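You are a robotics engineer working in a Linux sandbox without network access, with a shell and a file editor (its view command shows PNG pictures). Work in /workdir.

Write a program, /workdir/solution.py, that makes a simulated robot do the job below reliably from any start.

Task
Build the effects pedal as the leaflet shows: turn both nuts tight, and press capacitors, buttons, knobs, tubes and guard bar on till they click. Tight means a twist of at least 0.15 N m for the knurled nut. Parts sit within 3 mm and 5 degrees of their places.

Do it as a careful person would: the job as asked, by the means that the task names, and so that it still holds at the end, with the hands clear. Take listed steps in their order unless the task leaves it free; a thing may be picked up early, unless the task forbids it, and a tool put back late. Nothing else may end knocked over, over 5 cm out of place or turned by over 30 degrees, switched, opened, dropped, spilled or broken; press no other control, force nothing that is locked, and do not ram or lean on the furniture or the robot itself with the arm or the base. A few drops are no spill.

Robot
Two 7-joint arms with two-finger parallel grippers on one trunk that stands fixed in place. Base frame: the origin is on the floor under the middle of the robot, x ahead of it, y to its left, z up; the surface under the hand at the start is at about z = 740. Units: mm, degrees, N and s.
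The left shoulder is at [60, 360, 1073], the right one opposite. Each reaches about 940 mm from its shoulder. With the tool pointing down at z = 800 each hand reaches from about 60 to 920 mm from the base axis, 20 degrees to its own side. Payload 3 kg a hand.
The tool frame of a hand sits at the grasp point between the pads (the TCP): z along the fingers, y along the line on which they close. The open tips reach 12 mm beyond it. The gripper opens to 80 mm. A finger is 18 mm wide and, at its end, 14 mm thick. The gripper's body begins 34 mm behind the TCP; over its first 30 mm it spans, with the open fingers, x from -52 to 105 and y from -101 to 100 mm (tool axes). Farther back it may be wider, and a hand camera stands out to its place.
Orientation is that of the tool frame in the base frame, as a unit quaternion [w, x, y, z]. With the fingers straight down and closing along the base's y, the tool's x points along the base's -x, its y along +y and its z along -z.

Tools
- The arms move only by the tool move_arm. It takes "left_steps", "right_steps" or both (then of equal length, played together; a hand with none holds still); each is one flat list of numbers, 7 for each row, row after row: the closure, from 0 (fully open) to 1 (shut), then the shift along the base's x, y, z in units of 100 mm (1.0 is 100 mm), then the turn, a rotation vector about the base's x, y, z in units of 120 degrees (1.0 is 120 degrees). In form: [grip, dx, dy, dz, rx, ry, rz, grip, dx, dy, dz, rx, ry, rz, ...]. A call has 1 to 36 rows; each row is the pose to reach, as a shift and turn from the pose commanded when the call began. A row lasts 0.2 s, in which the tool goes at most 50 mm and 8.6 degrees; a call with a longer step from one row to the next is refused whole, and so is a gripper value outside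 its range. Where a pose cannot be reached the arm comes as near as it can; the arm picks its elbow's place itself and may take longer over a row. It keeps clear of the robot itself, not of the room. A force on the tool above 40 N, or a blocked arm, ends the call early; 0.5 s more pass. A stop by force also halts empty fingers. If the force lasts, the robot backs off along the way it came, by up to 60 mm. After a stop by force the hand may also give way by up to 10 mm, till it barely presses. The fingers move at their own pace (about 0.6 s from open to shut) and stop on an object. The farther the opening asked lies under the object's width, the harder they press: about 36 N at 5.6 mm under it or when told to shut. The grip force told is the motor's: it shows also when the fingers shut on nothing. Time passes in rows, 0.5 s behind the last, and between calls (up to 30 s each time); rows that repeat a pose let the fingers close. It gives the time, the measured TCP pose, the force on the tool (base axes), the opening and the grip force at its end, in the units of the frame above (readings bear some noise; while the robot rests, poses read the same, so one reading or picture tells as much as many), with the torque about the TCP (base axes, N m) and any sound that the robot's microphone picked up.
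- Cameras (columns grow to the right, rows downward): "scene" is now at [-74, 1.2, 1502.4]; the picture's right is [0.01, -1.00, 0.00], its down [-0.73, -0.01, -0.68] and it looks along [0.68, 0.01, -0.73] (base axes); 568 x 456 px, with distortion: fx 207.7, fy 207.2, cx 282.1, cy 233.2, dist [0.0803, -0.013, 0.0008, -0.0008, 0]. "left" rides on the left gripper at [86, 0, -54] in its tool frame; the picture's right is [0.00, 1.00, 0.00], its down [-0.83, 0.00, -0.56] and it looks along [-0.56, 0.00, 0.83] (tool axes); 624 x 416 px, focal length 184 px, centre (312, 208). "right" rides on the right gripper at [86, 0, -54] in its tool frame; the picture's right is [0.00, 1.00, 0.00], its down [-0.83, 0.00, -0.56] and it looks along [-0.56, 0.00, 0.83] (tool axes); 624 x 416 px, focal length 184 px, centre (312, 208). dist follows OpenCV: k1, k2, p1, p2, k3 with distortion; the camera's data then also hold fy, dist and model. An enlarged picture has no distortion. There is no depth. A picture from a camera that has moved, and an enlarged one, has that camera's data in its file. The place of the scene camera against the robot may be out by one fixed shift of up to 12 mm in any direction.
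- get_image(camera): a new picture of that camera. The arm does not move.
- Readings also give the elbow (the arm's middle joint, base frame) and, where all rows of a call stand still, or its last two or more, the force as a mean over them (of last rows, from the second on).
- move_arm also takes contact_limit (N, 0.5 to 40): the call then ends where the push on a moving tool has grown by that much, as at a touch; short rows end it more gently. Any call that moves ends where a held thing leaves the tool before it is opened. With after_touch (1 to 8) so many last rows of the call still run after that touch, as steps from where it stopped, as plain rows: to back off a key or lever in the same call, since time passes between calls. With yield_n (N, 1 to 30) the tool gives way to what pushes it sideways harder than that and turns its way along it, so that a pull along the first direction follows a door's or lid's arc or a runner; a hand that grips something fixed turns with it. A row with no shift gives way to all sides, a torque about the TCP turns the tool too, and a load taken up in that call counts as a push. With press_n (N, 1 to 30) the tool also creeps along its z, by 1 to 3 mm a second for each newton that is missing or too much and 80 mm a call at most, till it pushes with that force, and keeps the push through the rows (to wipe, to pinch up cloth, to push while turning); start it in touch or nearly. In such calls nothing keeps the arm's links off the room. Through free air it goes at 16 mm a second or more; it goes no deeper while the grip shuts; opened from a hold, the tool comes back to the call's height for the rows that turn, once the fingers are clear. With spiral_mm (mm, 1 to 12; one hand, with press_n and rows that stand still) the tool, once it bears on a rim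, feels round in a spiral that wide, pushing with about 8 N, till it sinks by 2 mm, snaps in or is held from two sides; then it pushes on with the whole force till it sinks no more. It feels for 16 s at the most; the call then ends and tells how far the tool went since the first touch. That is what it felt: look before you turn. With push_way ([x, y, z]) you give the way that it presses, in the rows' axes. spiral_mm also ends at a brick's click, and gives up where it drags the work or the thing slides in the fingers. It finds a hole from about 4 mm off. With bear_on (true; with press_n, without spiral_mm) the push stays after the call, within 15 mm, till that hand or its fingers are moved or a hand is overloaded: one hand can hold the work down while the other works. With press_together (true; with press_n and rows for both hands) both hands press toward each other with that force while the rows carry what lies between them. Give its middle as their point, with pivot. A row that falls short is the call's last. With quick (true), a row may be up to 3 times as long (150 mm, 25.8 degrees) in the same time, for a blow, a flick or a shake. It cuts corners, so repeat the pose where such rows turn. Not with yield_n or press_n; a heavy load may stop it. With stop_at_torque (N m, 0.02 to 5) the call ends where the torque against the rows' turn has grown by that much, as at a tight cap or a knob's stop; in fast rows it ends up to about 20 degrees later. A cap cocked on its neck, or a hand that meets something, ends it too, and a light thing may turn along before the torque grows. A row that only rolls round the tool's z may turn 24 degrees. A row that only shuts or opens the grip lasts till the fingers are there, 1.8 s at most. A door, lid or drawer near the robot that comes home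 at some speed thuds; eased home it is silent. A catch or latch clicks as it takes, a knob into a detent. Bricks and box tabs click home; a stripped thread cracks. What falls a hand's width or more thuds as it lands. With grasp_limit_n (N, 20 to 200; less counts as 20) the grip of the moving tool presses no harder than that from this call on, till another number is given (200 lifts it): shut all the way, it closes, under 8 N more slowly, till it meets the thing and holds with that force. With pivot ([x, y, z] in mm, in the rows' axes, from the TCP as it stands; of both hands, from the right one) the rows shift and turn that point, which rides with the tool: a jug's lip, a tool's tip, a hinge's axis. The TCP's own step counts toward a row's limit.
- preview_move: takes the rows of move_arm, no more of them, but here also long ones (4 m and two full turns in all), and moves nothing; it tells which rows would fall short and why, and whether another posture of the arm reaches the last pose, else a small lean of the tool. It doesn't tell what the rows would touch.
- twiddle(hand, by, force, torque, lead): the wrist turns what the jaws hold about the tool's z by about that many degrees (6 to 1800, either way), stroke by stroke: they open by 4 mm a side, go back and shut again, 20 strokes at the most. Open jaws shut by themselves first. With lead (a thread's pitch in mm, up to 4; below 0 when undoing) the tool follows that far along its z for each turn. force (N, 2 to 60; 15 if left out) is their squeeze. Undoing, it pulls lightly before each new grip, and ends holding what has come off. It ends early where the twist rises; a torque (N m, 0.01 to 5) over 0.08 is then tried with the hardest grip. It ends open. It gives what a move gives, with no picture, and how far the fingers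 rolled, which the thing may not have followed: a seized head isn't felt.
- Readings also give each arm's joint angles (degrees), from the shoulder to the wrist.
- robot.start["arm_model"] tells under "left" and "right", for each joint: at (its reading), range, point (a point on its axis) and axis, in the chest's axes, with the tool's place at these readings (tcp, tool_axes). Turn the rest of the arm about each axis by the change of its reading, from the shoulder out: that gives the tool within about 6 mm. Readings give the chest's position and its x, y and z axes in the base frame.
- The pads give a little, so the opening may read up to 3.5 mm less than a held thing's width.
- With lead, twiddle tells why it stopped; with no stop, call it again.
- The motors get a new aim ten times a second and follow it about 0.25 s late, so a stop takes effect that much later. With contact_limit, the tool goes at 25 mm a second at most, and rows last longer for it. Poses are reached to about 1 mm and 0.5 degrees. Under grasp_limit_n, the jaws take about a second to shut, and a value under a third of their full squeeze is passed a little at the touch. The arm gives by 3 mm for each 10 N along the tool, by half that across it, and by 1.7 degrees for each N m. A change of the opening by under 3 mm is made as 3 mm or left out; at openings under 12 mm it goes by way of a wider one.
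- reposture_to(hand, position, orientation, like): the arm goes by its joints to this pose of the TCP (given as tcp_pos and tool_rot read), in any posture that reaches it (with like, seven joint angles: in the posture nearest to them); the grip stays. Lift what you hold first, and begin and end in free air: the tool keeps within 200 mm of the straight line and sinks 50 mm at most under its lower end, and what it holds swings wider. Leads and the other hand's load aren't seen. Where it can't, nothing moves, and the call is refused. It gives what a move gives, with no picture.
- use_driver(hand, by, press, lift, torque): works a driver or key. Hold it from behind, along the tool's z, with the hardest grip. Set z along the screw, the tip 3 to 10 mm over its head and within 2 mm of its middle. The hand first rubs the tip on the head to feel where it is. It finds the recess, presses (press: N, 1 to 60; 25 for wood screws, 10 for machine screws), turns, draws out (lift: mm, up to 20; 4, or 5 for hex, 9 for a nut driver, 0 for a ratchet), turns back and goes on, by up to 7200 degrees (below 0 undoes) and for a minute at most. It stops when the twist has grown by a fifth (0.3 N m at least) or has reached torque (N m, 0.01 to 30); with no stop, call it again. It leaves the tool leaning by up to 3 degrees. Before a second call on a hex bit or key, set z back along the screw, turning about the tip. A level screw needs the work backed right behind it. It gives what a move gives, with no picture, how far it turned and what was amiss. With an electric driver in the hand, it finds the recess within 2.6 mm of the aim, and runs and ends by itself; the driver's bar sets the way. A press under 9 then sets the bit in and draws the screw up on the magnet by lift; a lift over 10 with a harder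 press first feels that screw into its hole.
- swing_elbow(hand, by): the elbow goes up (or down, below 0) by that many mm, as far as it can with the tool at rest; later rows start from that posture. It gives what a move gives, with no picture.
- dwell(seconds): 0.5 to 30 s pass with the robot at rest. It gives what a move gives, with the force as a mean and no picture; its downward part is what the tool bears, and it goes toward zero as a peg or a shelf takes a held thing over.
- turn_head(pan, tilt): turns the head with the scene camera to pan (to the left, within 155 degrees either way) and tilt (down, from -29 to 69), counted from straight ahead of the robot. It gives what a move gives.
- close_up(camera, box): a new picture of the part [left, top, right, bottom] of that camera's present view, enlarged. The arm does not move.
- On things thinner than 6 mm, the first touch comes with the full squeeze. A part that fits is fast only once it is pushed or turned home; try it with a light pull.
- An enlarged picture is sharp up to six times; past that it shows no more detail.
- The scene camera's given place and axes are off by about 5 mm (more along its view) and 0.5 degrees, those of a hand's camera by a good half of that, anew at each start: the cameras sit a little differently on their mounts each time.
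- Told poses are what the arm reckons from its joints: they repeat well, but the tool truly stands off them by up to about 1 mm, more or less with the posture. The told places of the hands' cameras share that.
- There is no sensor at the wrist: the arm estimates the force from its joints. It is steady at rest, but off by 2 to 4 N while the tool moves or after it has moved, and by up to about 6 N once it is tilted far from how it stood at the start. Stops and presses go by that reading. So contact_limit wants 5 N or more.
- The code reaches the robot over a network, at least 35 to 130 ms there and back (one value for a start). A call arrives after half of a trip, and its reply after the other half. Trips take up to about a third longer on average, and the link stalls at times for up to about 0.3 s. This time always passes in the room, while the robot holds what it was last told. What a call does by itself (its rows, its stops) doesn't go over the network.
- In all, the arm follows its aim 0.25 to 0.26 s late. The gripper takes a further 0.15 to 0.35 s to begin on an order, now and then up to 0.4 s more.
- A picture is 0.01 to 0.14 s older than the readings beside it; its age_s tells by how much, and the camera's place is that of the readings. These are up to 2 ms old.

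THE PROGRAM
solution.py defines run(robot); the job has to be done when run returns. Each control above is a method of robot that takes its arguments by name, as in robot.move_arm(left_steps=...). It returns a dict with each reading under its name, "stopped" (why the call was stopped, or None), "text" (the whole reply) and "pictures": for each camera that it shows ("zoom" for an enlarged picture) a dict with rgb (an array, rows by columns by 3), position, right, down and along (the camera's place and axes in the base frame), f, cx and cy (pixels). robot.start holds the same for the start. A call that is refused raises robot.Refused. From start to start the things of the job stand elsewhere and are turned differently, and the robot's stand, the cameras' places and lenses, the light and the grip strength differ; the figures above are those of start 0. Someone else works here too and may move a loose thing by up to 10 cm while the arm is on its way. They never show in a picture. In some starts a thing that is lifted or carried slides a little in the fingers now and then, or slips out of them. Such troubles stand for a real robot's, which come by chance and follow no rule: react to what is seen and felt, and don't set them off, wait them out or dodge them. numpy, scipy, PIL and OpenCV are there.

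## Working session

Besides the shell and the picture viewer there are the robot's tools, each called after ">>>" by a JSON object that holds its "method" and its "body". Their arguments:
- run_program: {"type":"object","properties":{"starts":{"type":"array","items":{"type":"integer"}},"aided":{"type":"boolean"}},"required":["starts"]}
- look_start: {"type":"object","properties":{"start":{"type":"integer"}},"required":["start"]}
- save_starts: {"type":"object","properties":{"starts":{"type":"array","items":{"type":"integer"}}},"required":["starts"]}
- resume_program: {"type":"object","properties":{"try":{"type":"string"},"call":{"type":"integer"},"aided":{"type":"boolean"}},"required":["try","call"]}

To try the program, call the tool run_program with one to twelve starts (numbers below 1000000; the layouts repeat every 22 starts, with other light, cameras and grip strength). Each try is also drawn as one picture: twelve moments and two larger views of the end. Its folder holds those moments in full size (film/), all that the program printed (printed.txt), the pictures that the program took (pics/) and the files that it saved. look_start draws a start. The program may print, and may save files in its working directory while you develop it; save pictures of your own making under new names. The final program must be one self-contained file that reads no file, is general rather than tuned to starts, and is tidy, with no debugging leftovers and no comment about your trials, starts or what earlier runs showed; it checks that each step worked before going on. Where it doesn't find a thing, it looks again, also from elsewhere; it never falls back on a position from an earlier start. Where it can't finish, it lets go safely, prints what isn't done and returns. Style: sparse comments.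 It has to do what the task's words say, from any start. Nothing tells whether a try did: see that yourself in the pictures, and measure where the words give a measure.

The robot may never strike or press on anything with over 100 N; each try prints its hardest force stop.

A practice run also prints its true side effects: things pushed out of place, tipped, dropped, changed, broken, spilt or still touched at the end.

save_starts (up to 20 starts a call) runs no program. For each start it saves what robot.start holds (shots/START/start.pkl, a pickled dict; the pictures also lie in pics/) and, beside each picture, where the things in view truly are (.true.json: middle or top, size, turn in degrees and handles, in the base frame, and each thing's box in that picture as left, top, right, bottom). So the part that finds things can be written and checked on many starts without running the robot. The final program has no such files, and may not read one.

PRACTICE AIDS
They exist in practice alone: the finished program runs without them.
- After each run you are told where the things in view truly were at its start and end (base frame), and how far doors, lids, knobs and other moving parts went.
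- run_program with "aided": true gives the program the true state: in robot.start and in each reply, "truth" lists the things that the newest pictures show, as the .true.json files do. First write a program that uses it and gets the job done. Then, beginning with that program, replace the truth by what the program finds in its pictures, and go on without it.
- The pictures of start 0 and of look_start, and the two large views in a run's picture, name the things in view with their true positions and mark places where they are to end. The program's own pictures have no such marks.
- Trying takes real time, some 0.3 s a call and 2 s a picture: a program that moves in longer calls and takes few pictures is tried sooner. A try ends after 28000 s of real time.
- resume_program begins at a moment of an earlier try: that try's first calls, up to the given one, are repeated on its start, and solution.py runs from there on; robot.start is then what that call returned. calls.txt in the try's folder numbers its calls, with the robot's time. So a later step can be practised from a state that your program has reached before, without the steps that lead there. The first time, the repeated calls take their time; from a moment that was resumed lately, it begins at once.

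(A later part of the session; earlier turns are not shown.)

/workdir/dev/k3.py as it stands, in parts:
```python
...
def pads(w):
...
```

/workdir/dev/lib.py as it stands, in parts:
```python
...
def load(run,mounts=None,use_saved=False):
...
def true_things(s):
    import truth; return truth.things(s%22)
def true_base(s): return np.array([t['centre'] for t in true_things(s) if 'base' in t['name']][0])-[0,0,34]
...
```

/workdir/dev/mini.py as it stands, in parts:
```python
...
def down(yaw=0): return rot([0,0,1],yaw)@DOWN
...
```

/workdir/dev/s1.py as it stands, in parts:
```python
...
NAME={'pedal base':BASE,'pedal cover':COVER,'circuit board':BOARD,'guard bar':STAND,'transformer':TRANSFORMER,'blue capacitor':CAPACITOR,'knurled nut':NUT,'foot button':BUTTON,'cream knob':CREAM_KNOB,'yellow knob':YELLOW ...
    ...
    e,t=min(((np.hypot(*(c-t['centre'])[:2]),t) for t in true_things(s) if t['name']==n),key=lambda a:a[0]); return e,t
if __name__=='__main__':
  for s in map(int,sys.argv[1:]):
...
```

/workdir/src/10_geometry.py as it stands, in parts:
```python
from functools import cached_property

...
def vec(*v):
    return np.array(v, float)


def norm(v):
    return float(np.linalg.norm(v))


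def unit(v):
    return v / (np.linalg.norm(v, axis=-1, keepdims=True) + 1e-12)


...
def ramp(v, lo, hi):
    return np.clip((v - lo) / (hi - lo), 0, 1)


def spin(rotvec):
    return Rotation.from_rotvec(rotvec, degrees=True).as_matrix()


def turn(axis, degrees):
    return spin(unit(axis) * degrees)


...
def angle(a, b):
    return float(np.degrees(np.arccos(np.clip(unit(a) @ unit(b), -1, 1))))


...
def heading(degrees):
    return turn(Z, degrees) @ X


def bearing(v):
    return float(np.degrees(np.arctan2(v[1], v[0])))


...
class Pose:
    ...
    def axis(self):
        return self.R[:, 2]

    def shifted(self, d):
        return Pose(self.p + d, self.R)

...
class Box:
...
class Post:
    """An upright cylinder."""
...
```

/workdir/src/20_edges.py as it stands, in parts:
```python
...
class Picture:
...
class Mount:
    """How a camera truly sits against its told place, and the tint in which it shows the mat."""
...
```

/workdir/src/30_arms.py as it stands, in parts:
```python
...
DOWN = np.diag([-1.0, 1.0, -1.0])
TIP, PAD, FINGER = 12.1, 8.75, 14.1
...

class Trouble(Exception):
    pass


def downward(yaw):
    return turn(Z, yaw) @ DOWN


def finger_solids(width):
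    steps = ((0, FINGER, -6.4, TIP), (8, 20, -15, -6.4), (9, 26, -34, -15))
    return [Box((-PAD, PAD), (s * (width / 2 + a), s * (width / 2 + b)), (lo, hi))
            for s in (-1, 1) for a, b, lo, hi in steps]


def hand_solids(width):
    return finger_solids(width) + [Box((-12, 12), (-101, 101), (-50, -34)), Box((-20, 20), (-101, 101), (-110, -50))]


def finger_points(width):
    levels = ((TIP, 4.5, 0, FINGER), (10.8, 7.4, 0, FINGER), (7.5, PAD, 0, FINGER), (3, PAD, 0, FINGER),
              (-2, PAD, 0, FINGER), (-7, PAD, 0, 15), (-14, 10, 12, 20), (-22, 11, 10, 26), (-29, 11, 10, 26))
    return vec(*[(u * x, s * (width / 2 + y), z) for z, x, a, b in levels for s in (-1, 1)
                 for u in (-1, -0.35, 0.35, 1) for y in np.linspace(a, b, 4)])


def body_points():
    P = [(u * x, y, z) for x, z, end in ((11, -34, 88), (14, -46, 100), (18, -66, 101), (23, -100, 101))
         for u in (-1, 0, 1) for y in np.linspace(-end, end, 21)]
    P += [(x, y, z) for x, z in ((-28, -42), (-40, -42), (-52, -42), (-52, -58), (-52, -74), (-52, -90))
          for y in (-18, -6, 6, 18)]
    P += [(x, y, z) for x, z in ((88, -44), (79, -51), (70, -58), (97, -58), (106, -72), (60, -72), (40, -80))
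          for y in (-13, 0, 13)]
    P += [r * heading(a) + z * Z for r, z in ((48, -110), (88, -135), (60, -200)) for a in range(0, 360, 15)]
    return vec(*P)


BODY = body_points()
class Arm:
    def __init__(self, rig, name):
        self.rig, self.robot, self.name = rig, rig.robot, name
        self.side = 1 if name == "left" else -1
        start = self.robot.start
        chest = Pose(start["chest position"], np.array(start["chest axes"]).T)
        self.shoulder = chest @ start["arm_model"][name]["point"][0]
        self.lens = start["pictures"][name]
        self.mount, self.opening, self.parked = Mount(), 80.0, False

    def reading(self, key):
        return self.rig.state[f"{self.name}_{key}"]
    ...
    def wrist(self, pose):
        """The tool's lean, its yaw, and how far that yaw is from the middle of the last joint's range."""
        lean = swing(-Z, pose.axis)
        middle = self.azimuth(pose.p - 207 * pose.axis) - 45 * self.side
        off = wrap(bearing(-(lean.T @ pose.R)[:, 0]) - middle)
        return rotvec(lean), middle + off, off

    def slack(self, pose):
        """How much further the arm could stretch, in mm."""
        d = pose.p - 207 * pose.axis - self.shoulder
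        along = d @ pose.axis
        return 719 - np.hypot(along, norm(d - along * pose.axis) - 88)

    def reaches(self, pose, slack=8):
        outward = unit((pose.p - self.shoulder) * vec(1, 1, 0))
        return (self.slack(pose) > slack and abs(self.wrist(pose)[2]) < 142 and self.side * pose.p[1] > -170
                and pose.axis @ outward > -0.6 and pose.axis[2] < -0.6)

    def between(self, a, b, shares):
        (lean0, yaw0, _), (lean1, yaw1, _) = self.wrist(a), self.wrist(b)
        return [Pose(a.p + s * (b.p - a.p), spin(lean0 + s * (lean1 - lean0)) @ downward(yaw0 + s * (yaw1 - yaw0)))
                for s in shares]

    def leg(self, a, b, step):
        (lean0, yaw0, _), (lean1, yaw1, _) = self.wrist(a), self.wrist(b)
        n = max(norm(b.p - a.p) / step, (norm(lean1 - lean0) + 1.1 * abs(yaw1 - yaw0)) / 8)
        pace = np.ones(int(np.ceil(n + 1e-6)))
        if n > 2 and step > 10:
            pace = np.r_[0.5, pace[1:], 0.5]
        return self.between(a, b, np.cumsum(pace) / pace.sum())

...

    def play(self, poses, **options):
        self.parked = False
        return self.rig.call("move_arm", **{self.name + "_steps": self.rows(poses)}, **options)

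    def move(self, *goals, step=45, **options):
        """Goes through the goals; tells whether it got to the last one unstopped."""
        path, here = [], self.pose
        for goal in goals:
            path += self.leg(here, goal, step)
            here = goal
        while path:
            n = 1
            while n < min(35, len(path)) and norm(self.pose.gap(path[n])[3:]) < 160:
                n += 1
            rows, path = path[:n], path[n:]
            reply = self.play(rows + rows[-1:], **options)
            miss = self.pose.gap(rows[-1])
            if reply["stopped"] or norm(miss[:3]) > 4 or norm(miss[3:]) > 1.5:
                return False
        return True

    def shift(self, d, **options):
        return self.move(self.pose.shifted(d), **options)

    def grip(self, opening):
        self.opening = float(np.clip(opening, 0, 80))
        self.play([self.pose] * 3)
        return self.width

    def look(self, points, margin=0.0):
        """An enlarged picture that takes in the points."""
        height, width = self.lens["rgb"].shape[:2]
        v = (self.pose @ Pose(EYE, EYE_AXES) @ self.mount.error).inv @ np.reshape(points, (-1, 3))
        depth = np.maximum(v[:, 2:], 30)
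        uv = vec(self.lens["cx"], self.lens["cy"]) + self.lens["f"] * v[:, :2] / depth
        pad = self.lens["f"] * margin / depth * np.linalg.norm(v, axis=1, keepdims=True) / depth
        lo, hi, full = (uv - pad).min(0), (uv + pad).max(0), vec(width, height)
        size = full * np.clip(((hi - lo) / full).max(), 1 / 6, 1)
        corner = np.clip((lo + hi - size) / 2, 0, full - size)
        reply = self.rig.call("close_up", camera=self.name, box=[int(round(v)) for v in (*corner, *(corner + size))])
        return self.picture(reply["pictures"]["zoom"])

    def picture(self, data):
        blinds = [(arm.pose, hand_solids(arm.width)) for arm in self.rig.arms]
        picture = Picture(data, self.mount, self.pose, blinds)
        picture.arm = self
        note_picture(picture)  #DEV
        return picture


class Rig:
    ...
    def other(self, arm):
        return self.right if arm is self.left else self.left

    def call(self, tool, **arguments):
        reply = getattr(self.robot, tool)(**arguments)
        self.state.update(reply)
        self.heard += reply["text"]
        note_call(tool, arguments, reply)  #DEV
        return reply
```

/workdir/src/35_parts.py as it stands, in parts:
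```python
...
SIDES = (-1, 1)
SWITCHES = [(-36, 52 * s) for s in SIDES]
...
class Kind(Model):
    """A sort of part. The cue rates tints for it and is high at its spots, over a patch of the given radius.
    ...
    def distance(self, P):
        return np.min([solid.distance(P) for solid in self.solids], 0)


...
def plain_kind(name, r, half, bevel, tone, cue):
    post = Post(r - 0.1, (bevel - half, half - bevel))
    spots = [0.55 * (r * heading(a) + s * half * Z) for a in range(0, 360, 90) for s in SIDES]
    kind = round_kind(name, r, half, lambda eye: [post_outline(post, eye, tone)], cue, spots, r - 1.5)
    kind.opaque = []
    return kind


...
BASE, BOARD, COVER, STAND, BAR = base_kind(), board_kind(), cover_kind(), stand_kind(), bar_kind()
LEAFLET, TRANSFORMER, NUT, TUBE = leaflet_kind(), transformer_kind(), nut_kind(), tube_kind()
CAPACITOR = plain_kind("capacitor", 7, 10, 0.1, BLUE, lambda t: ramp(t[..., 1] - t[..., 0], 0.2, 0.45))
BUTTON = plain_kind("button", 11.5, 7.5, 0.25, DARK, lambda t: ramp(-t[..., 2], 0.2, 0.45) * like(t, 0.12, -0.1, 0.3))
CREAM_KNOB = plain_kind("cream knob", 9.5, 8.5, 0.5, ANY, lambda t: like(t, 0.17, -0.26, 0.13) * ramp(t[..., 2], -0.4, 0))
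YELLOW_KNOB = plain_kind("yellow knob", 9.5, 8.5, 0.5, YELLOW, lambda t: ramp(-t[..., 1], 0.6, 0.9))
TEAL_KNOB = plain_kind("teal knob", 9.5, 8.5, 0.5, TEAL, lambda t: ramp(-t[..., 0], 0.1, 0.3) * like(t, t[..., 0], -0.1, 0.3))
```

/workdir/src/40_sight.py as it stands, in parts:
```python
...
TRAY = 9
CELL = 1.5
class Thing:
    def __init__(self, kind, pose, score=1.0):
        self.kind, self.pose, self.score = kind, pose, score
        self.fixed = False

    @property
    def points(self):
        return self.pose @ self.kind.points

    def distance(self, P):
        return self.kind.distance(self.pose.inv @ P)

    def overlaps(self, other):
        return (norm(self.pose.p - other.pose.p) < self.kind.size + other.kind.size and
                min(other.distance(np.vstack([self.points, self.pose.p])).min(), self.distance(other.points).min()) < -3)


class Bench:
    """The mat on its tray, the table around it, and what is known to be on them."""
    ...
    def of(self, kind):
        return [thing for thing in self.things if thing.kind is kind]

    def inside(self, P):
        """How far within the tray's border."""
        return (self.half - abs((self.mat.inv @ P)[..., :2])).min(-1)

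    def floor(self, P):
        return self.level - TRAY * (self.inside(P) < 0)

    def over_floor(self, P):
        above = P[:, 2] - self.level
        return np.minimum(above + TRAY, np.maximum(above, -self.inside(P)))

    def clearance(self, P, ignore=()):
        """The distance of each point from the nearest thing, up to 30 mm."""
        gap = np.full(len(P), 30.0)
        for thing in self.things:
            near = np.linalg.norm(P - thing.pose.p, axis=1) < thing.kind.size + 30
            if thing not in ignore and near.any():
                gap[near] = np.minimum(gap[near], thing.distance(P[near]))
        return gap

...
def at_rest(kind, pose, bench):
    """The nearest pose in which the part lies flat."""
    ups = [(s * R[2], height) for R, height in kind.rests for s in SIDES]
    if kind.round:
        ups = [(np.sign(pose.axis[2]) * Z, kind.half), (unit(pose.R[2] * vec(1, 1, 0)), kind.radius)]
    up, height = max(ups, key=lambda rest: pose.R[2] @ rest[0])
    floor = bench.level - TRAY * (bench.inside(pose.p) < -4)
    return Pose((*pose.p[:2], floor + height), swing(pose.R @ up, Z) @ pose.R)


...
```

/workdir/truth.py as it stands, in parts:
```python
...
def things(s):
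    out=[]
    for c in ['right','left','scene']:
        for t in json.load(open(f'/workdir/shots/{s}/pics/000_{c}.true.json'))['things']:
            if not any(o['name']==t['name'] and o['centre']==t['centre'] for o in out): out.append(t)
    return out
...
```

```bash
cd /workdir; python3 - <<'E'
s=open('src/10_geometry.py').read()
s=s.replace("from functools import cached_property","from functools import cache, cached_property")
s=s.replace("    return Rotation.from_rotvec(rotvec, degrees=True).as_matrix()","    return cv2.Rodrigues(np.radians(np.asarray(rotvec, float)))[0]")
s=s.replace("    return turn(Z, degrees) @ X","    return vec(np.cos(np.radians(degrees)), np.sin(np.radians(degrees)), 0)")
open('src/10_geometry.py','w').write(s)
s=open('src/35_parts.py').read()
s=s.replace("spots = [0.55 * (r * heading(a) + s * half * Z) for a in range(0, 360, 90) for s in SIDES]","spots = [0.8 * r * heading(a) + s * half * Z for a in range(0, 360, 60) for s in (-0.7, 0, 0.5)]")
open('src/35_parts.py','w').write(s)
s=open('src/30_arms.py').read()
a=s.index('def finger_solids'); b=s.index('def body_points')
s=s[:a]+'''def hand_solids(width):
    steps = ((0, FINGER, -6.4, TIP), (8, 20, -15, -6.4), (9, 26, -34, -15))
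    fingers = [Box((-PAD, PAD), (s * (width / 2 + a), s * (width / 2 + b)), (lo, hi))
               for s in (-1, 1) for a, b, lo, hi in steps]
    return fingers + [Box((-12, 12), (-101, 101), (-50, -34)), Box((-20, 20), (-101, 101), (-110, -50))]


def wrist_solids():
    return [Box((-52, 0), (-18, 18), (-90, -42)), Box((70, 106), (-13, 13), (-88, -44)), Post(48, (-135, -110)),
            Post(88, (-260, -135))]


@cache
def finger_points(width):
    levels = ((TIP, 4.5, 0, FINGER), (10.8, 7.4, 0, FINGER), (7.5, PAD, 0, FINGER), (3, PAD, 0, FINGER),
              (-2, PAD, 0, FINGER), (-7, PAD, 0, 15), (-14, 10, 12, 20), (-22, 11, 10, 26), (-29, 11, 10, 26))
    return vec(*[(u * x, s * (width / 2 + y), z) for z, x, a, b in levels for s in (-1, 1)
                 for u in (-1, -0.35, 0.35, 1) for y in np.linspace(a, b, 4)])


'''+s[b:]
s=s.replace('''class Trouble(Exception):
    pass
''','''class Trouble(Exception):
    """Something went otherwise than planned."""
''')
s=s.replace('''        self.mount, self.opening, self.parked = Mount(), 80.0, False
''','''        self.mount, self.opening, self.parked = Mount(), 80.0, False
        self.load = self.grasp = self.in_hand = None
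''')
a=s.index('    def reaches'); b=s.index('    def between')
s=s[:a]+'''    def strain(self, pose):
        """How awkward the pose is for the arm; infinite if it is out of reach."""
        if pose.axis[2] > -0.5 or not 4 < (slack := self.slack(pose)) < 500:
            return np.inf
        twist, across = abs(self.wrist(pose)[2]), -self.side * pose.p[1]
        if twist > 150 or across > 320:
            return np.inf
        return float(3 * ramp(slack, 35, 0) + 3 * ramp(slack, 450, 500) + twist / 150 + 3 * ramp(twist, 120, 150)
                     + 6 * ramp(across, 60, 320) + 3 * (1 + pose.axis[2]))

'''+s[b:]
a=s.index('    def play'); b=s.index('    def look')
s=s[:a]+'''    def play(self, poses, **options):
        self.parked = False
        reply = self.rig.call("move_arm", **{self.name + "_steps": self.rows(poses)}, **options)
        if self.load and self.width < self.grasp.width / 2:
            raise Trouble(f"the {self.load.kind.name} slipped out of the {self.name} hand")
        return reply

    def path(self, goals, step):
        stops = [self.pose, *goals]
        return [pose for a, b in zip(stops, goals) for pose in self.leg(a, b, step)]

    def move(self, *goals, step=45, **options):
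        """Goes through the goals; tells whether it got to the last one unstopped."""
        path = self.path(goals, step)
        while path:
            n = 1
            while n < min(35, len(path)) and norm(self.pose.gap(path[n])[3:]) < 160:
                n += 1
            rows, path = path[:n], path[n:]
            reply = self.play(rows + rows[-1:], **options)
            miss = self.pose.gap(rows[-1])
            if reply["stopped"] or norm(miss[:3]) > 4 or norm(miss[3:]) > 1.5:
                return False
        return True

    def settle(self, goal):
        """Goes to a nearby goal, and works off what the joints' friction leaves of the way."""
        self.move(goal, step=20)
        for _ in range(2):
            miss = self.pose.gap(goal)
            if norm(miss[:2]) > 0.3 or norm(miss[3:]) > 0.3:
                self.play([goal] * 2)

    def grip(self, opening):
        self.opening = float(np.clip(opening, 0, 80))
        self.play([self.pose] * 3)
        return self.width

'''+s[b:]
s=s.replace('''        picture = Picture(data, self.mount, self.pose, blinds)
''','''        picture = Picture(data, self.mount, self.pose, blinds)
''')
open('src/30_arms.py','w').write(s)
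s=open('src/40_sight.py').read()
s=s.replace("        self.fixed = False\n","        self.fixed = self.inspected = False\n")
open('src/40_sight.py','w').write(s)
E
cat > src/50_plans.py <<'E'


# ---------------------------------------------------------------- grasps and plans

HOVER = 42


class Grasp:
    """The tool's pose in a part's frame, and the part's width between the pads."""

    def __init__(self, hold, width, cost, gaps=(10, 5)):
        self.hold, self.width, self.cost, self.gaps = hold, width, cost, gaps


class Step:
    """A part's place in the pedal frame; entry is how far above that place it first meets its seat."""

    def __init__(self, kind, place, entry):
        self.kind, self.place, self.entry, self.thing = kind, Pose(place), entry, None


STEPS = ([(BOARD, [(26, 0, 17)], 10), (TRANSFORMER, [(-34, 0, 24)], 6.5), (CAPACITOR, [(40, 53 * s, 29) for s in SIDES], 5),
          (COVER, [(0, 0, 5)], 63), (NUT, [(*at, 52) for at in SWITCHES], 21), (BUTTON, [(*at, 68.5) for at in SWITCHES], 7),
          (CREAM_KNOB, [(7, 44, 57)], 11), (YELLOW_KNOB, [(7, 0, 57)], 11), (TEAL_KNOB, [(7, -44, 57)], 11),
          (TUBE, [(40, 24 * s, 59) for s in SIDES], 15), (BAR, [(40, 0, 44)], 8)])


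def pad_reach(R, direction):
    """How far the pads stand out from the TCP in a direction."""
    P = finger_points(0)
    return float(((P[P[:, 2] > -8] * vec(1, 0, 1)) @ R.T @ direction).max())


def from_above(point, width, yaw, lean, cost, gaps=(10, 5)):
    """A grasp from a part's top whose lowest pad corner is level with the point."""
    R = turn(Z, yaw) @ turn(Y, lean) @ DOWN
    return Grasp(Pose(vec(*point) + pad_reach(R, -Z) * Z, R), width, cost + abs(lean) / 10, gaps)


def from_side(kind, R, cost, offset=(0, 0, 0)):
    """A grasp of a round part that lies with its x down."""
    width = 2 * (kind.half if abs(R[2, 1]) > 0.9 else kind.radius)
    return Grasp(Pose(vec(*offset) + (kind.radius - 1.6 - pad_reach(R, X)) * X, R), width, cost)


SIDEWAYS = np.array([-Z, Y, X]).T


@cache
def taking_grasps(kind):
    """For the upper half of a round part that the other hand holds out."""
    return [from_above((0, 0, 1), 2 * kind.radius, 0, lean, 0) for lean in ([0] if kind is NUT else [0, 10, 20])]


@cache
def giving_grasps(kind):
    """For the lower half of a lying round part."""
    return [from_side(kind, R, lean / 8, (0, 0, -1 - pad_reach(R, Z)))
            for lean in (0, 12) for R in [SIDEWAYS @ turn(Y, -lean)]]


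@cache
def seating_grasps(kind):
    leans = (0, -10, 10, -20, 20, -30, 30)
    if kind is BOARD:
        return [from_above((14, 0, 8.5), 70, yaw, lean, 0) for yaw in (0, 180) for lean in leans]
    if kind is COVER:
        return [from_above((55.85, 24 * s, 32.5), 13.2, yaw, 0, 0, [4.4]) for s in SIDES for yaw in (90, -90)]
    if kind is TRANSFORMER:
        return [from_above((0, 0, z), width, yaw, lean, (z + 4) / 3) for width, yaw in ((30, 90), (40, 0))
                for z in (-4, 1) for lean in leans]
    if kind is BAR:
        return [Grasp(Pose(59 * Z - 3 * R[:, 2], R), 8, abs(lean) / 10, [14])
                for lean in leans for R in [turn(Y, lean) @ downward(90)]]
    feet = {CAPACITOR: (7.5, 11), NUT: (1.6, 3), BUTTON: (2.5, 5), TUBE: [28]}.get(kind, (3, 6))
    return [from_above((0, 0, foot - kind.half), 2 * kind.radius, 0, lean, (foot - feet[0]) / 3)
            for foot in feet for lean in ([0] if kind is NUT else leans)]


@cache
def fetching_grasps(kind):
    """Every grasp that serves to carry a part elsewhere."""
    leans, offsets = (0, -12, 12, -24, 24, -34, 34, -44, 44), (0, -5, 5)
    if kind is TRANSFORMER:
        return [from_above(x * heading(yaw) + z * Z, width, yaw, lean, (z + 6 + abs(x)) / 3)
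                for width, yaw in ((30, 90), (40, 0)) for z in (-6, 0, 4) for lean in leans for x in offsets]
    if not kind.round:
        return seating_grasps(kind)
    upright = [from_above((x, 0, foot - kind.half), 2 * kind.radius, 0, lean, (foot + abs(x)) / 3)
               for foot in (1.6, kind.half) for lean in leans for x in offsets]
    closings = (0, 180) if kind is TUBE else (0, 90, 180, 270)
    return upright + [from_side(kind, R, abs(lean) / 10 + abs(x) / 3 + high / 2 + yaw % 180 / 90,
                                turn(X, yaw) @ vec(-high, 0, x))
                      for yaw in closings for lean in leans for x in offsets for high in (0, 2.5)
                      for R in [turn(X, yaw) @ SIDEWAYS @ turn(Y, lean)]]


def alike(kind, pose):
    """The poses that a part of this kind can't be told from."""
    if kind.round and abs(pose.axis[2]) < 0.95:
        pose = Pose(pose.p, pose.R @ turn(Z, bearing(-pose.R[2])))
    step = 15 if kind.round else 180 if kind in (TRANSFORMER, BAR) else 360
    return [pose @ Pose(R=turn(Z, yaw)) for yaw in range(0, 360, step)]


def rise(tool):
    """The steepest way up between the pads."""
    return unit(Z - tool.R[:, 1] * tool.R[2, 1])


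def room(bench, tool, opening, ignore=(), own=None):
    """By how much the hand is clearer of everything than it has to be, in mm."""
    fingers, body = tool @ finger_points(round(opening)), tool @ BODY
    return min(4 * (bench.over_floor(fingers).min() - 0.8), bench.clearance(fingers, (own, *ignore)).min() - 1.2,
               bench.over_floor(body).min() - 4, bench.clearance(body, ignore).min() - 4)


def access(bench, tool, grasp, gaps, ignore=(), own=None):
    """The cost and the opening of coming down to a grasp."""
    best = np.inf, None
    for k, gap in enumerate(gaps):
        least = room(bench, tool, grasp.width + gap, ignore, own)
        for height, extra in ((0, 0), (8, gap), (20, gap), (HOVER, gap)):
            if least > 0:
                least = min(least, room(bench, tool.shifted(height * rise(tool)), grasp.width + extra, ignore, own))
        if least > 0:
            best = min(best, (k + 3 * ramp(least, 3, 0), grasp.width + gap))
    return best


class Reach:
    """A way for an arm to have a part in a grasp."""

    def __init__(self, cost, arm, grasp, pose, opening=None):
        self.cost, self.arm, self.grasp, self.pose, self.opening = cost, arm, grasp, pose, opening
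        self.tool = pose @ grasp.hold


def best_reach(bench, choices, poses, gaps=None, ignore=(), own=None):
    """The cheapest reach among (arm, grasp, further cost) choices and the part's poses, or None."""
    options = [Reach(cost + arm.strain(pose @ grasp.hold), arm, grasp, pose)
               for arm, grasp, cost in choices for pose in poses if pose.R[2] @ grasp.hold.axis < -0.6]
    best = None
    for option in sorted(options, key=lambda o: o.cost):
        if option.cost >= (best.cost if best else np.inf):
            break
        if not option.arm.shuns(option.tool):
            cost, option.opening = access(bench, option.tool, option.grasp, gaps or option.grasp.gaps, ignore, own)
            option.cost += cost
            if option.cost < (best.cost if best else np.inf):
                best = option
    return best


class Planner:
    """Finds ways from where a part lies to one of some open seats."""

    def __init__(self, bench, arms, kind, seats):
        self.bench, self.arms, self.kind, self.seats, self.known = bench, arms, kind, seats, {}

    def seating(self, arm, grasp):
        if (arm, grasp) not in self.known:
            poses = [pose for seat in self.seats for pose in alike(self.kind, seat)]
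            ignore = self.bench.of(BOARD) if self.kind is COVER else ()
            self.known[arm, grasp] = best_reach(self.bench, [(arm, grasp, grasp.cost)], poses, [4.4], ignore)
        return self.known[arm, grasp]

    def taking(self, arm):
        return min(filter(None, (self.seating(arm, grasp) for grasp in taking_grasps(self.kind))),
                   key=lambda reach: reach.cost, default=None)

    def lying(self, pose):
        return self.kind.round and abs(pose.axis[2]) < 0.6

    def pick(self, thing, pose):
        """The pick from which the part gets to a seat without being put down."""
        if self.lying(pose):
            choices = [(giver, grasp, grasp.cost + seating.cost) for giver, taker in (self.arms, self.arms[::-1])
                       if (seating := self.taking(taker)) for grasp in giving_grasps(self.kind)]
        else:
            choices = [(arm, grasp, seating.cost) for arm in self.arms for grasp in seating_grasps(self.kind)
                       if (seating := self.seating(arm, grasp))]
        return best_reach(self.bench, choices, alike(self.kind, pose), own=thing)


def fetching(bench, arms, thing):
    choices = [(arm, grasp, grasp.cost) for arm in arms for grasp in fetching_grasps(thing.kind)]
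    return best_reach(bench, choices, alike(thing.kind, thing.pose), own=thing)


def free_spots(bench, thing):
    """Points on bare mat with room for the thing, those that both arms reach well first."""
    bare = cv2.distanceTransform(np.pad(bench.bare, 1).astype(np.uint8), cv2.DIST_L2, 3)[1:-1, 1:-1] * CELL
    P, bare = bench.cells[::10, ::10].reshape(-1, 3), bare[::10, ::10].ravel()
    spare = np.minimum(bare - 0.6 * thing.kind.size, bench.clearance(P + 8 * Z, [thing], 120) - thing.kind.size)
    cost = np.hypot(0.7 * (P[:, 0] - 540), P[:, 1]) / 50 + 5 * ramp(spare, 35, 5)
    spots = []
    for k in np.argsort(cost):
        if spare[k] > 5 and all(norm(P[k] - p) > 40 for p in spots):
            spots.append(P[k])
    return spots


def putting(bench, arm, grasp, thing, pose, onward=None):
    """Where the arm can put down a part that it has in a grasp; best where onward(pose) finds a cheap next pick."""
    flat = at_rest(thing.kind, pose, bench)
    height, found = flat.p[2] - bench.floor(flat.p, 4), []
    for k, spot in enumerate(free_spots(bench, thing)[:25]):
        for yaw in range(0, 360, 45):
            there = Pose(spot + height * Z, turn(Z, yaw) @ flat.R)
            reach = best_reach(bench, [(arm, grasp, k / 3)], [there], [6], [thing])
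            following = reach and (onward(there) if onward else reach)
            if following:
                reach.cost += following.cost
                found.append(reach)
        if len(found) > 5:
            break
    return min(found, key=lambda reach: reach.cost, default=None)
E
python3 - <<'E'
s=open('/workdir/src/40_sight.py').read()
s=s.replace('''    def floor(self, P):
        return self.level - TRAY * (self.inside(P) < 0)''','''    def floor(self, P, overhang=0):
        return self.level - TRAY * (self.inside(P) < -overhang)''')
s=s.replace('''    floor = bench.level - TRAY * (bench.inside(pose.p) < -4)
    return Pose((*pose.p[:2], floor + height)''','''    return Pose((*pose.p[:2], bench.floor(pose.p, 4) + height)''')
s=s.replace('''    def clearance(self, P, ignore=()):
        """The distance of each point from the nearest thing, up to 30 mm."""
        gap = np.full(len(P), 30.0)
        for thing in self.things:
            near = np.linalg.norm(P - thing.pose.p, axis=1) < thing.kind.size + 30
            if thing not in ignore and near.any():
                gap[near] = np.minimum(gap[near], thing.distance(P[near]))
        return gap''','''    def clearance(self, P, ignore=(), limit=20):
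        """The distance of each point from the nearest thing, up to the limit."""
        gap, lo, hi = np.full(len(P), float(limit)), P.min(0) - limit, P.max(0) + limit
        for thing in self.things:
            low, high = thing.bounds
            if thing not in ignore and (low < hi).all() and (high > lo).all():
                near = ((P > low - limit) & (P < high + limit)).all(1)
                if near.any():
                    gap[near] = np.minimum(gap[near], thing.distance(P[near]))
        return gap''')
s=s.replace('''    @property
    def points(self):
        return self.pose @ self.kind.points
''','''    @property
    def pose(self):
        return self._pose

    @pose.setter
    def pose(self, pose):
        self._pose, self.points = pose, pose @ self.kind.points
        self.bounds = self.points.min(0), self.points.max(0)
''')
open('/workdir/src/40_sight.py','w').write(s)
s=open('/workdir/src/30_arms.py').read()
s=s.replace('''    def between(''','''    def shuns(self, pose):
        """Whether the arm has failed at much the same pose."""
        return any(norm(gap[:3]) < 15 and norm(gap[3:]) < 14 for gap in map(pose.gap, self.failures))

    def between(''').replace("        self.load = self.grasp = self.in_hand = None\n","        self.load = self.grasp = self.in_hand = None\n        self.failures = []\n")
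open('/workdir/src/30_arms.py','w').write(s)
E
cat > dev/p1.py <<'E'
from s1 import *
class R0:
    def __init__(s,n): s.start=pickle.load(open(f'/workdir/shots/{n}/start.pkl','rb'))
def world(s,rng):
    B=true_base(s); bench=Bench(B); bench.mat=Pose(B+vec(-20,0,0)); bench.half=vec(169,348.5); bench.bare=bench.inside(bench.cells)>4
    for t in true_things(s):
        k=NAME[t['name']]; c=np.array(t['centre']); R=turn(Z,t['yaw']+90)
        if k is STAND: bench.things+=[Thing(STAND,Pose(c-34*Z)),Thing(BAR,Pose(c-31*Z))]; continue
        if k in(BASE,BOARD,COVER): c=c-t['size'][2]/2*Z
        elif k.round and t['tilt']>60: R=turn(Z,rng.uniform(0,360))@turn(Y,90)
        elif t['tilt']>15: R=R@turn(R.T@Y,-t['tilt'])
        bench.things.append(Thing(k,Pose(c,R)))
    H=lambda so,p: Thing(Kind('holder',[so],None,None,[],0,25,[]),Pose(B+vec(*p,0)))
    bench.things+=[H(Post(14,(0,12)),p) for p in((-128,-277),(-64,-277))]+[H(Box((-18,18),(-4,4),(0,9)),p) for p in((-103,194),(-103,295))]+[Thing(LEAFLET,Pose(B+vec(200,0,-9)))]
    return bench,B
if __name__=='__main__':
  for s in map(int,sys.argv[1:]):
    t0=time.time(); rig=Rig(R0(s)); bench,B=world(s,np.random.default_rng(s)); out=[]
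    for kind,places,entry in STEPS:
        seats=[Pose(B+p) for p in places]
        for th in list(bench.of(kind)):
            pl=Planner(bench,rig.arms,kind,seats); r=pl.pick(th,th.pose); txt=''
            if not r or r.cost>12:
                f=fetching(bench,rig.arms,th); p=f and putting(bench,f.arm,f.grasp,th,f.pose,lambda q:pl.pick(th,q))
                txt=f'F{f.arm.name[0]}{f.cost:.0f}' if f else 'NOFETCH'
                if p: th.pose=p.pose; r=pl.pick(th,th.pose)
            if r:
                se=pl.taking(rig.other(r.arm)) if pl.lying(th.pose) else pl.seating(r.arm,r.grasp)
                seat=min(seats,key=lambda q:norm(q.p-se.pose.p)); txt+=f'{r.arm.name[0]}{"H" if se.arm is not r.arm else ""}{r.cost:.0f}'; ln=angle(se.tool.axis,-Z); txt+=f'^{ln:.0f}' if ln>3 else ''
            else: seat=seats[0]; txt+='FAIL'
            seats.remove(seat); th.pose=seat; out.append(kind.name[:3]+':'+txt)
    print(s,B[:2].astype(int),'%.0fs'%(time.time()-t0),*out,flush=True)
E
cd dev; export OMP_NUM_THREADS=1 OPENBLAS_NUM_THREADS=1; (python3 p1.py 0 1 2 3 4 5 6 7 8 9 10 & python3 p1.py 11 12 13 14 15 16 17 18 19 20 21; wait) | sort -n
```

```text
0 [655 -60] 6s cir:l1 tra:l9^30 cap:Fl3lH0 cap:rH5 cov:l0 nut:r1 nut:r1 but:r0 but:r0 cre:r0 yel:r0 tea:Fr6lH0 tub:rH2 tub:NOFETCHFAIL gua:r0
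1 [605  40] 8s cir:l1 tra:l9^30 cap:rH1 cap:lH1 cov:l0 nut:r1 nut:l1 but:Fl6rH1 but:r0 cre:l1 yel:r1 tea:l1^10 tub:lH3 tub:Fr7lH1 gua:r0
2 [605 -60] 9s cir:l1 tra:Fl0l8^30 cap:Fr3lH0 cap:Fl0lH1 cov:l0 nut:r1 nut:r1 but:r0 but:r1 cre:r0 yel:r0 tea:r1 tub:lH2 tub:NOFETCHFAIL gua:r0
3 [605  40] 7s cir:l1 tra:r10^30 cap:rH2 cap:Fr2rH1 cov:l0 nut:r1 nut:l2 but:r0 but:r1 cre:Fr3rH1 yel:r0 tea:r1 tub:Fr1lH1 tub:rH1 gua:r0
4 [605 -60] 5s cir:l1 tra:r9^30 cap:rH1 cap:rH2 cov:l1 nut:r2 nut:r1 but:r0 but:r1 cre:r0 yel:l2^10 tea:r0 tub:rH2 tub:rH2 gua:r0
5 [705 -10] 6s cir:l2 tra:r9^30 cap:lH0 cap:lH2 cov:l1 nut:l1 nut:r1 but:Fr7r0 but:r0 cre:r0 yel:r2^10 tea:l8^10 tub:rH2 tub:rH5^10 gua:r0
6 [655 -10] 7s cir:l1 tra:l8^30 cap:Fl5rH0 cap:rH3 cov:l0 nut:l1 nut:r3 but:l1 but:r0 cre:r0 yel:Fr4rH0 tea:l1 tub:rH2 tub:rH2 gua:r0
7 [655 -10] 8s cir:l1 tra:r9^30 cap:Fr0lH0 cap:lH1 cov:Fl0l1 nut:r1 nut:r1 but:l0 but:r0 cre:Fr3lH0 yel:Fr3rH0 tea:l1 tub:NOFETCHFAIL tub:Fr2lH1 gua:r0
8 [605  40] 12s cir:l1 tra:l9^30 cap:r1 cap:Fl2rH0 cov:l0 nut:r1 nut:l2 but:r0 but:r1 cre:r1 yel:r0 tea:l0 tub:NOFETCHFAIL tub:NOFETCHFAIL gua:r0
9 [455 -10] 11s cir:l5^20 tra:l8^30 cap:lH0 cap:rH0 cov:l1 nut:r1 nut:r1 but:r2^10 but:r0 cre:r1 yel:l0 tea:r0 tub:NOFETCHFAIL tub:lH7 gua:r0
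10 [755  90] 7s cir:l2^10 tra:Fl0l9^30 cap:Fl0rH1 cap:NOFETCHFAIL cov:l6 nut:r1 nut:l1 but:r0 but:l0 cre:Fl8l0 yel:r5^20 tea:Fr3rH0 tub:rH2 tub:rH6^10 gua:r6^30
11 [705 -60] 5s cir:r2 tra:r10^30 cap:rH1 cap:Fr0lH0 cov:Fl0FAIL nut:r1 nut:r1 but:l1^10 but:r0 cre:r1 yel:r2^10 tea:r1 tub:NOFETCHFAIL tub:lH2 gua:r0
12 [755 -10] 4s cir:l3^20 tra:r9^30 cap:Fr6lH3 cap:rH4^10 cov:Fl2FAIL nut:l1 nut:r1 but:l3^20 but:r1 cre:r2^10 yel:r1^10 tea:l2^10 tub:rH6^20 tub:rH5^20 gua:r2^10
13 [755 -10] 6s cir:l3^20 tra:r9^30 cap:lH3 cap:rH5^10 cov:Fl0FAIL nut:Fr4l1 nut:Fr7r2 but:l0 but:r0 cre:Fr4rH1 yel:r1^10 tea:r0 tub:rH4^10 tub:NOFETCHFAIL gua:r2^10
14 [605 -10] 7s cir:l1 tra:l9^30 cap:Fl2lH1 cap:Fr2rH0 cov:l0 nut:l1 nut:r1 but:r0 but:r1 cre:r1 yel:r0 tea:l0 tub:Fr10lH1 tub:rH2 gua:r0
15 [705 -10] 6s cir:l2 tra:r9^30 cap:Fr7lH0 cap:NOFETCHFAIL cov:l4 nut:l1 nut:r1 but:l1 but:r0 cre:l1 yel:r0 tea:r1 tub:rH1 tub:lH2 gua:r0
16 [705  40] 11s cir:l1 tra:l9^30 cap:Fr3lH1 cap:Fr7rH1 cov:Fl0l1 nut:r1 nut:l1 but:r0 but:NOFETCHFAIL cre:r2^10 yel:r1 tea:r0 tub:rH0 tub:NOFETCHFAIL gua:r1^10
17 [705  40] 11s cir:l1 tra:l11^30 cap:lH0 cap:rH0 cov:l1 nut:r2 nut:Fr3l2 but:Fr9r0 but:r1 cre:r2^10 yel:r0 tea:r0 tub:Fr1rH0 tub:Fr3rH1 gua:r1^10
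18 [755 -10] 6s cir:l3^20 tra:l9^30 cap:Fr3lH3 cap:Fr0rH4^10 cov:Fl0FAIL nut:r1 nut:r2 but:r1 but:r0 cre:r2^10 yel:r2^10 tea:r5^10 tub:NOFETCHFAIL tub:rH4^10 gua:r2^10
19 [705  90] 4s cir:l1 tra:r9^30 cap:Fl1rH0 cap:rH6 cov:l0 nut:r1 nut:l4 but:l0 but:r7^20 cre:r5^20 yel:r2^10 tea:r2^10 tub:rH3 tub:rH2 gua:r3^20
20 [655  90] 5s cir:l1 tra:l9^30 cap:Fr1rH0 cap:rH1 cov:l0 nut:r1 nut:Fr2l1 but:l0 but:l2 cre:r3 yel:l0 tea:l1 tub:rH1 tub:lH2 gua:r1
21 [655 -60] 7s cir:l1 tra:Fl1r9^30 cap:Fr0lH0 cap:NOFETCHFAIL cov:l0 nut:r1 nut:r1 but:l0 but:r0 cre:r1 yel:r0 tea:r1 tub:Fr1lH0 tub:rH1 gua:r0
```

```bash
cd /workdir; ls src dev; wc -l src/*; cat build.py; cat src/00* src/05_dev.py src/10_geometry.py
```

```text
dev:
c1.py
e1.py
e2.py
e3.py
k1.py
k2.py
k3.py
k4.py
lib.py
m1.py
m2.py
m3.py
m4.py
meas.py
mini.py
mounts.pkl
p1.py
s1.py
s2.py
s3.py
s4.py
s5.py
v1.py
v2.py
v3.py
v4.py

src:
05_dev.py
10_geometry.py
20_edges.py
30_arms.py
35_parts.py
40_sight.py
50_plans.py
   20 src/05_dev.py
  161 src/10_geometry.py
  263 src/20_edges.py
  200 src/30_arms.py
  185 src/35_parts.py
  286 src/40_sight.py
  218 src/50_plans.py
 1333 total
import sys,glob,re
final='--final' in sys.argv
extra=[a for a in sys.argv[1:] if a.endswith('.py')]
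out=''
for f in sorted(glob.glob('/workdir/src/*.py')):
    if final and 'dev' in f: continue
    out+=open(f).read()
for f in extra: out+='\n'+open(f).read()
if final: out=''.join(l for l in out.splitlines(True) if '#DEV' not in l)
else: out+="\nDEV['live']=True\n"
compile(out,'solution.py','exec')
open('/workdir/solution.py','w').write(out); print(len(out.splitlines()),'lines')
import time, pickle, numpy as np
DEV = dict(log=None, n=0, pics=[], tag='', t0=time.time(), truth=None, t=0)
def log(*a):
    if DEV['log'] is None: DEV['log'] = open('log.txt', 'w') if DEV.get('live') else __import__('sys').stdout
    with np.printoptions(precision=1, suppress=True, linewidth=200):
        print(*[round(float(x), 2) if isinstance(x, (float, np.floating)) else x for x in a], file=DEV['log'], flush=True)
def note_call(tool, args, r):
    DEV['n'] += 1
    if r.get('truth'): DEV['truth'] = r['truth']
    DEV['t'] = r.get('t', DEV['t'])
    if tool == 'close_up': return
    h = args.get('hand') or ('left' if 'left_steps' in args else 'right')
    extra = [l[:170] for l in r['text'].split('\n') if not l.startswith(('left_', 'right_', 'chest', 'head', 't:', 'stops so far')) and 'joints allow' not in l]
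    opt = {k: v for k, v in args.items() if not k.endswith('steps') and k not in ('hand', 'position', 'orientation', 'like')}
    log(f"  .{DEV['n']} {tool[:4]} {h[0]}", r.get(h + '_tcp_pos'), 'F', r.get(h + '_contact_force'), 'w', r.get(h + '_width'), 'j', [int(v) for v in r.get(h + '_joint angles', [])], opt or '', *extra)
def note_picture(p):
    p.id = len(DEV['pics'])
    DEV['pics'].append(dict(n=DEV['n'], tag=DEV['tag'], hand=p.arm.name, tool=(p.tool.p, p.tool.R), pos=p.told.p, f=p.f, c=p.centre, mount=(p.mount.error.p, p.mount.error.R),
        arms=[((a.pose.p, a.pose.R), a.width) for a in p.arm.rig.arms], truth=DEV['truth']))
    pickle.dump(DEV['pics'], open('index.pkl', 'wb'))
from functools import cache, cached_property

import cv2
import numpy as np
from scipy.spatial.transform import Rotation

X, Y, Z = np.eye(3)


def vec(*v):
    return np.array(v, float)


def norm(v):
    return float(np.linalg.norm(v))


def unit(v):
    return v / (np.linalg.norm(v, axis=-1, keepdims=True) + 1e-12)


def grid(*axes):
    return np.stack(np.meshgrid(*axes, indexing="ij"), -1).reshape(-1, len(axes)).astype(float)


def ramp(v, lo, hi):
    return np.clip((v - lo) / (hi - lo), 0, 1)


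def spin(rotvec):
    return cv2.Rodrigues(np.radians(np.asarray(rotvec, float)))[0]


def turn(axis, degrees):
    return spin(unit(axis) * degrees)


def rotvec(R):
    return Rotation.from_matrix(R).as_rotvec(degrees=True)


def angle(a, b):
    return float(np.degrees(np.arccos(np.clip(unit(a) @ unit(b), -1, 1))))


def swing(a, b):
    """The smallest rotation that takes direction a to direction b."""
    axis = np.cross(a, b)
    if norm(axis) < 1e-9:
        axis = np.cross(a, X if abs(a[0]) < 0.9 * norm(a) else Y)
    return turn(axis, angle(a, b))


def heading(degrees):
    return vec(np.cos(np.radians(degrees)), np.sin(np.radians(degrees)), 0)


def bearing(v):
    return float(np.degrees(np.arctan2(v[1], v[0])))


def wrap(degrees, period=360):
    return (degrees + period / 2) % period - period / 2


class Pose:
    def __init__(self, p=(0, 0, 0), R=None):
        self.p = np.array(p, float)
        self.R = np.eye(3) if R is None else np.array(R, float)

    def __matmul__(self, other):
        if isinstance(other, Pose):
            return Pose(self.p + self.R @ other.p, self.R @ other.R)
        return np.asarray(other, float) @ self.R.T + self.p

    @property
    def inv(self):
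        return Pose(-self.R.T @ self.p, self.R.T)

    @property
    def axis(self):
        return self.R[:, 2]

    def shifted(self, d):
        return Pose(self.p + d, self.R)

    def nudged(self, d):
        return Pose(self.p + d[:3], spin(d[3:6]) @ self.R)

    def toward(self, other, share):
        return self.nudged(share * self.gap(other))

    def gap(self, other):
        return np.r_[other.p - self.p, rotvec(other.R @ self.R.T)]


class Box:
    def __init__(self, x, y, z):
        self.lo, self.hi = np.sort(np.array([x, y, z], float)).T

    @cached_property
    def points(self):
        P = grid(*(np.linspace(a, b, int((b - a) / 12) + 2) for a, b in zip(self.lo, self.hi)))
        return P[self.distance(P) > -0.01]

    def span(self, eye, rays, inset):
        rays = np.where(abs(rays) < 1e-9, 1e-9, rays)
        a, b = (self.lo + inset - eye) / rays, (self.hi - inset - eye) / rays
        return np.minimum(a, b).max(-1), np.maximum(a, b).min(-1)

    def distance(self, P):
        d = np.maximum(self.lo - P, P - self.hi)
        return np.linalg.norm(np.maximum(d, 0), axis=-1) + np.minimum(d.max(-1), 0)


class Post:
    """An upright cylinder."""

    def __init__(self, r, z, at=(0, 0)):
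        self.r, self.z, self.at = r, z, np.array(at, float)

    @cached_property
    def points(self):
        levels = np.linspace(*self.z, int((self.z[1] - self.z[0]) / 12) + 2)
        return vec(*[vec(*self.at, z) + self.r * heading(a) for z in levels for a in range(0, 360, 45)])

    def span(self, eye, rays, inset):
        e, d = eye[:2] - self.at, rays[..., :2]
        a, b = (d * d).sum(-1) + 1e-12, d @ e
        disc = b * b - a * (e @ e - (self.r - inset) ** 2)
        root = np.sqrt(np.maximum(disc, 0))
        dz = np.where(abs(rays[..., 2]) < 1e-9, 1e-9, rays[..., 2])
        lo, hi = (self.z[0] + inset - eye[2]) / dz, (self.z[1] - inset - eye[2]) / dz
        near = np.maximum((-b - root) / a, np.minimum(lo, hi))
        far = np.minimum((-b + root) / a, np.maximum(lo, hi))
        return near, np.where(disc > 0, far, -np.inf)

    def distance(self, P):
        radial = np.linalg.norm(P[..., :2] - self.at, axis=-1) - self.r
        axial = np.maximum(self.z[0] - P[..., 2], P[..., 2] - self.z[1])
        outside = np.hypot(np.maximum(radial, 0), np.maximum(axial, 0))
        return outside + np.minimum(np.maximum(radial, axial), 0)


class Placed:
    def __init__(self, solid, pose):
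        self.solid, self.pose, self.points = solid, pose, pose @ solid.points

    def span(self, eye, rays, inset):
        return self.solid.span(self.pose.inv @ eye, rays @ self.pose.R, inset)

    def distance(self, P):
        return self.solid.distance(self.pose.inv @ P)


def hidden(P, eye, solids, inset):
    out = np.zeros(P.shape[:-1], bool)
    for solid in solids:
        near, far = solid.span(eye, P - eye, inset)
        out |= (near < far) & (near < 1) & (far > 0)
    return outcat: 'src/00*': No such file or directory
```

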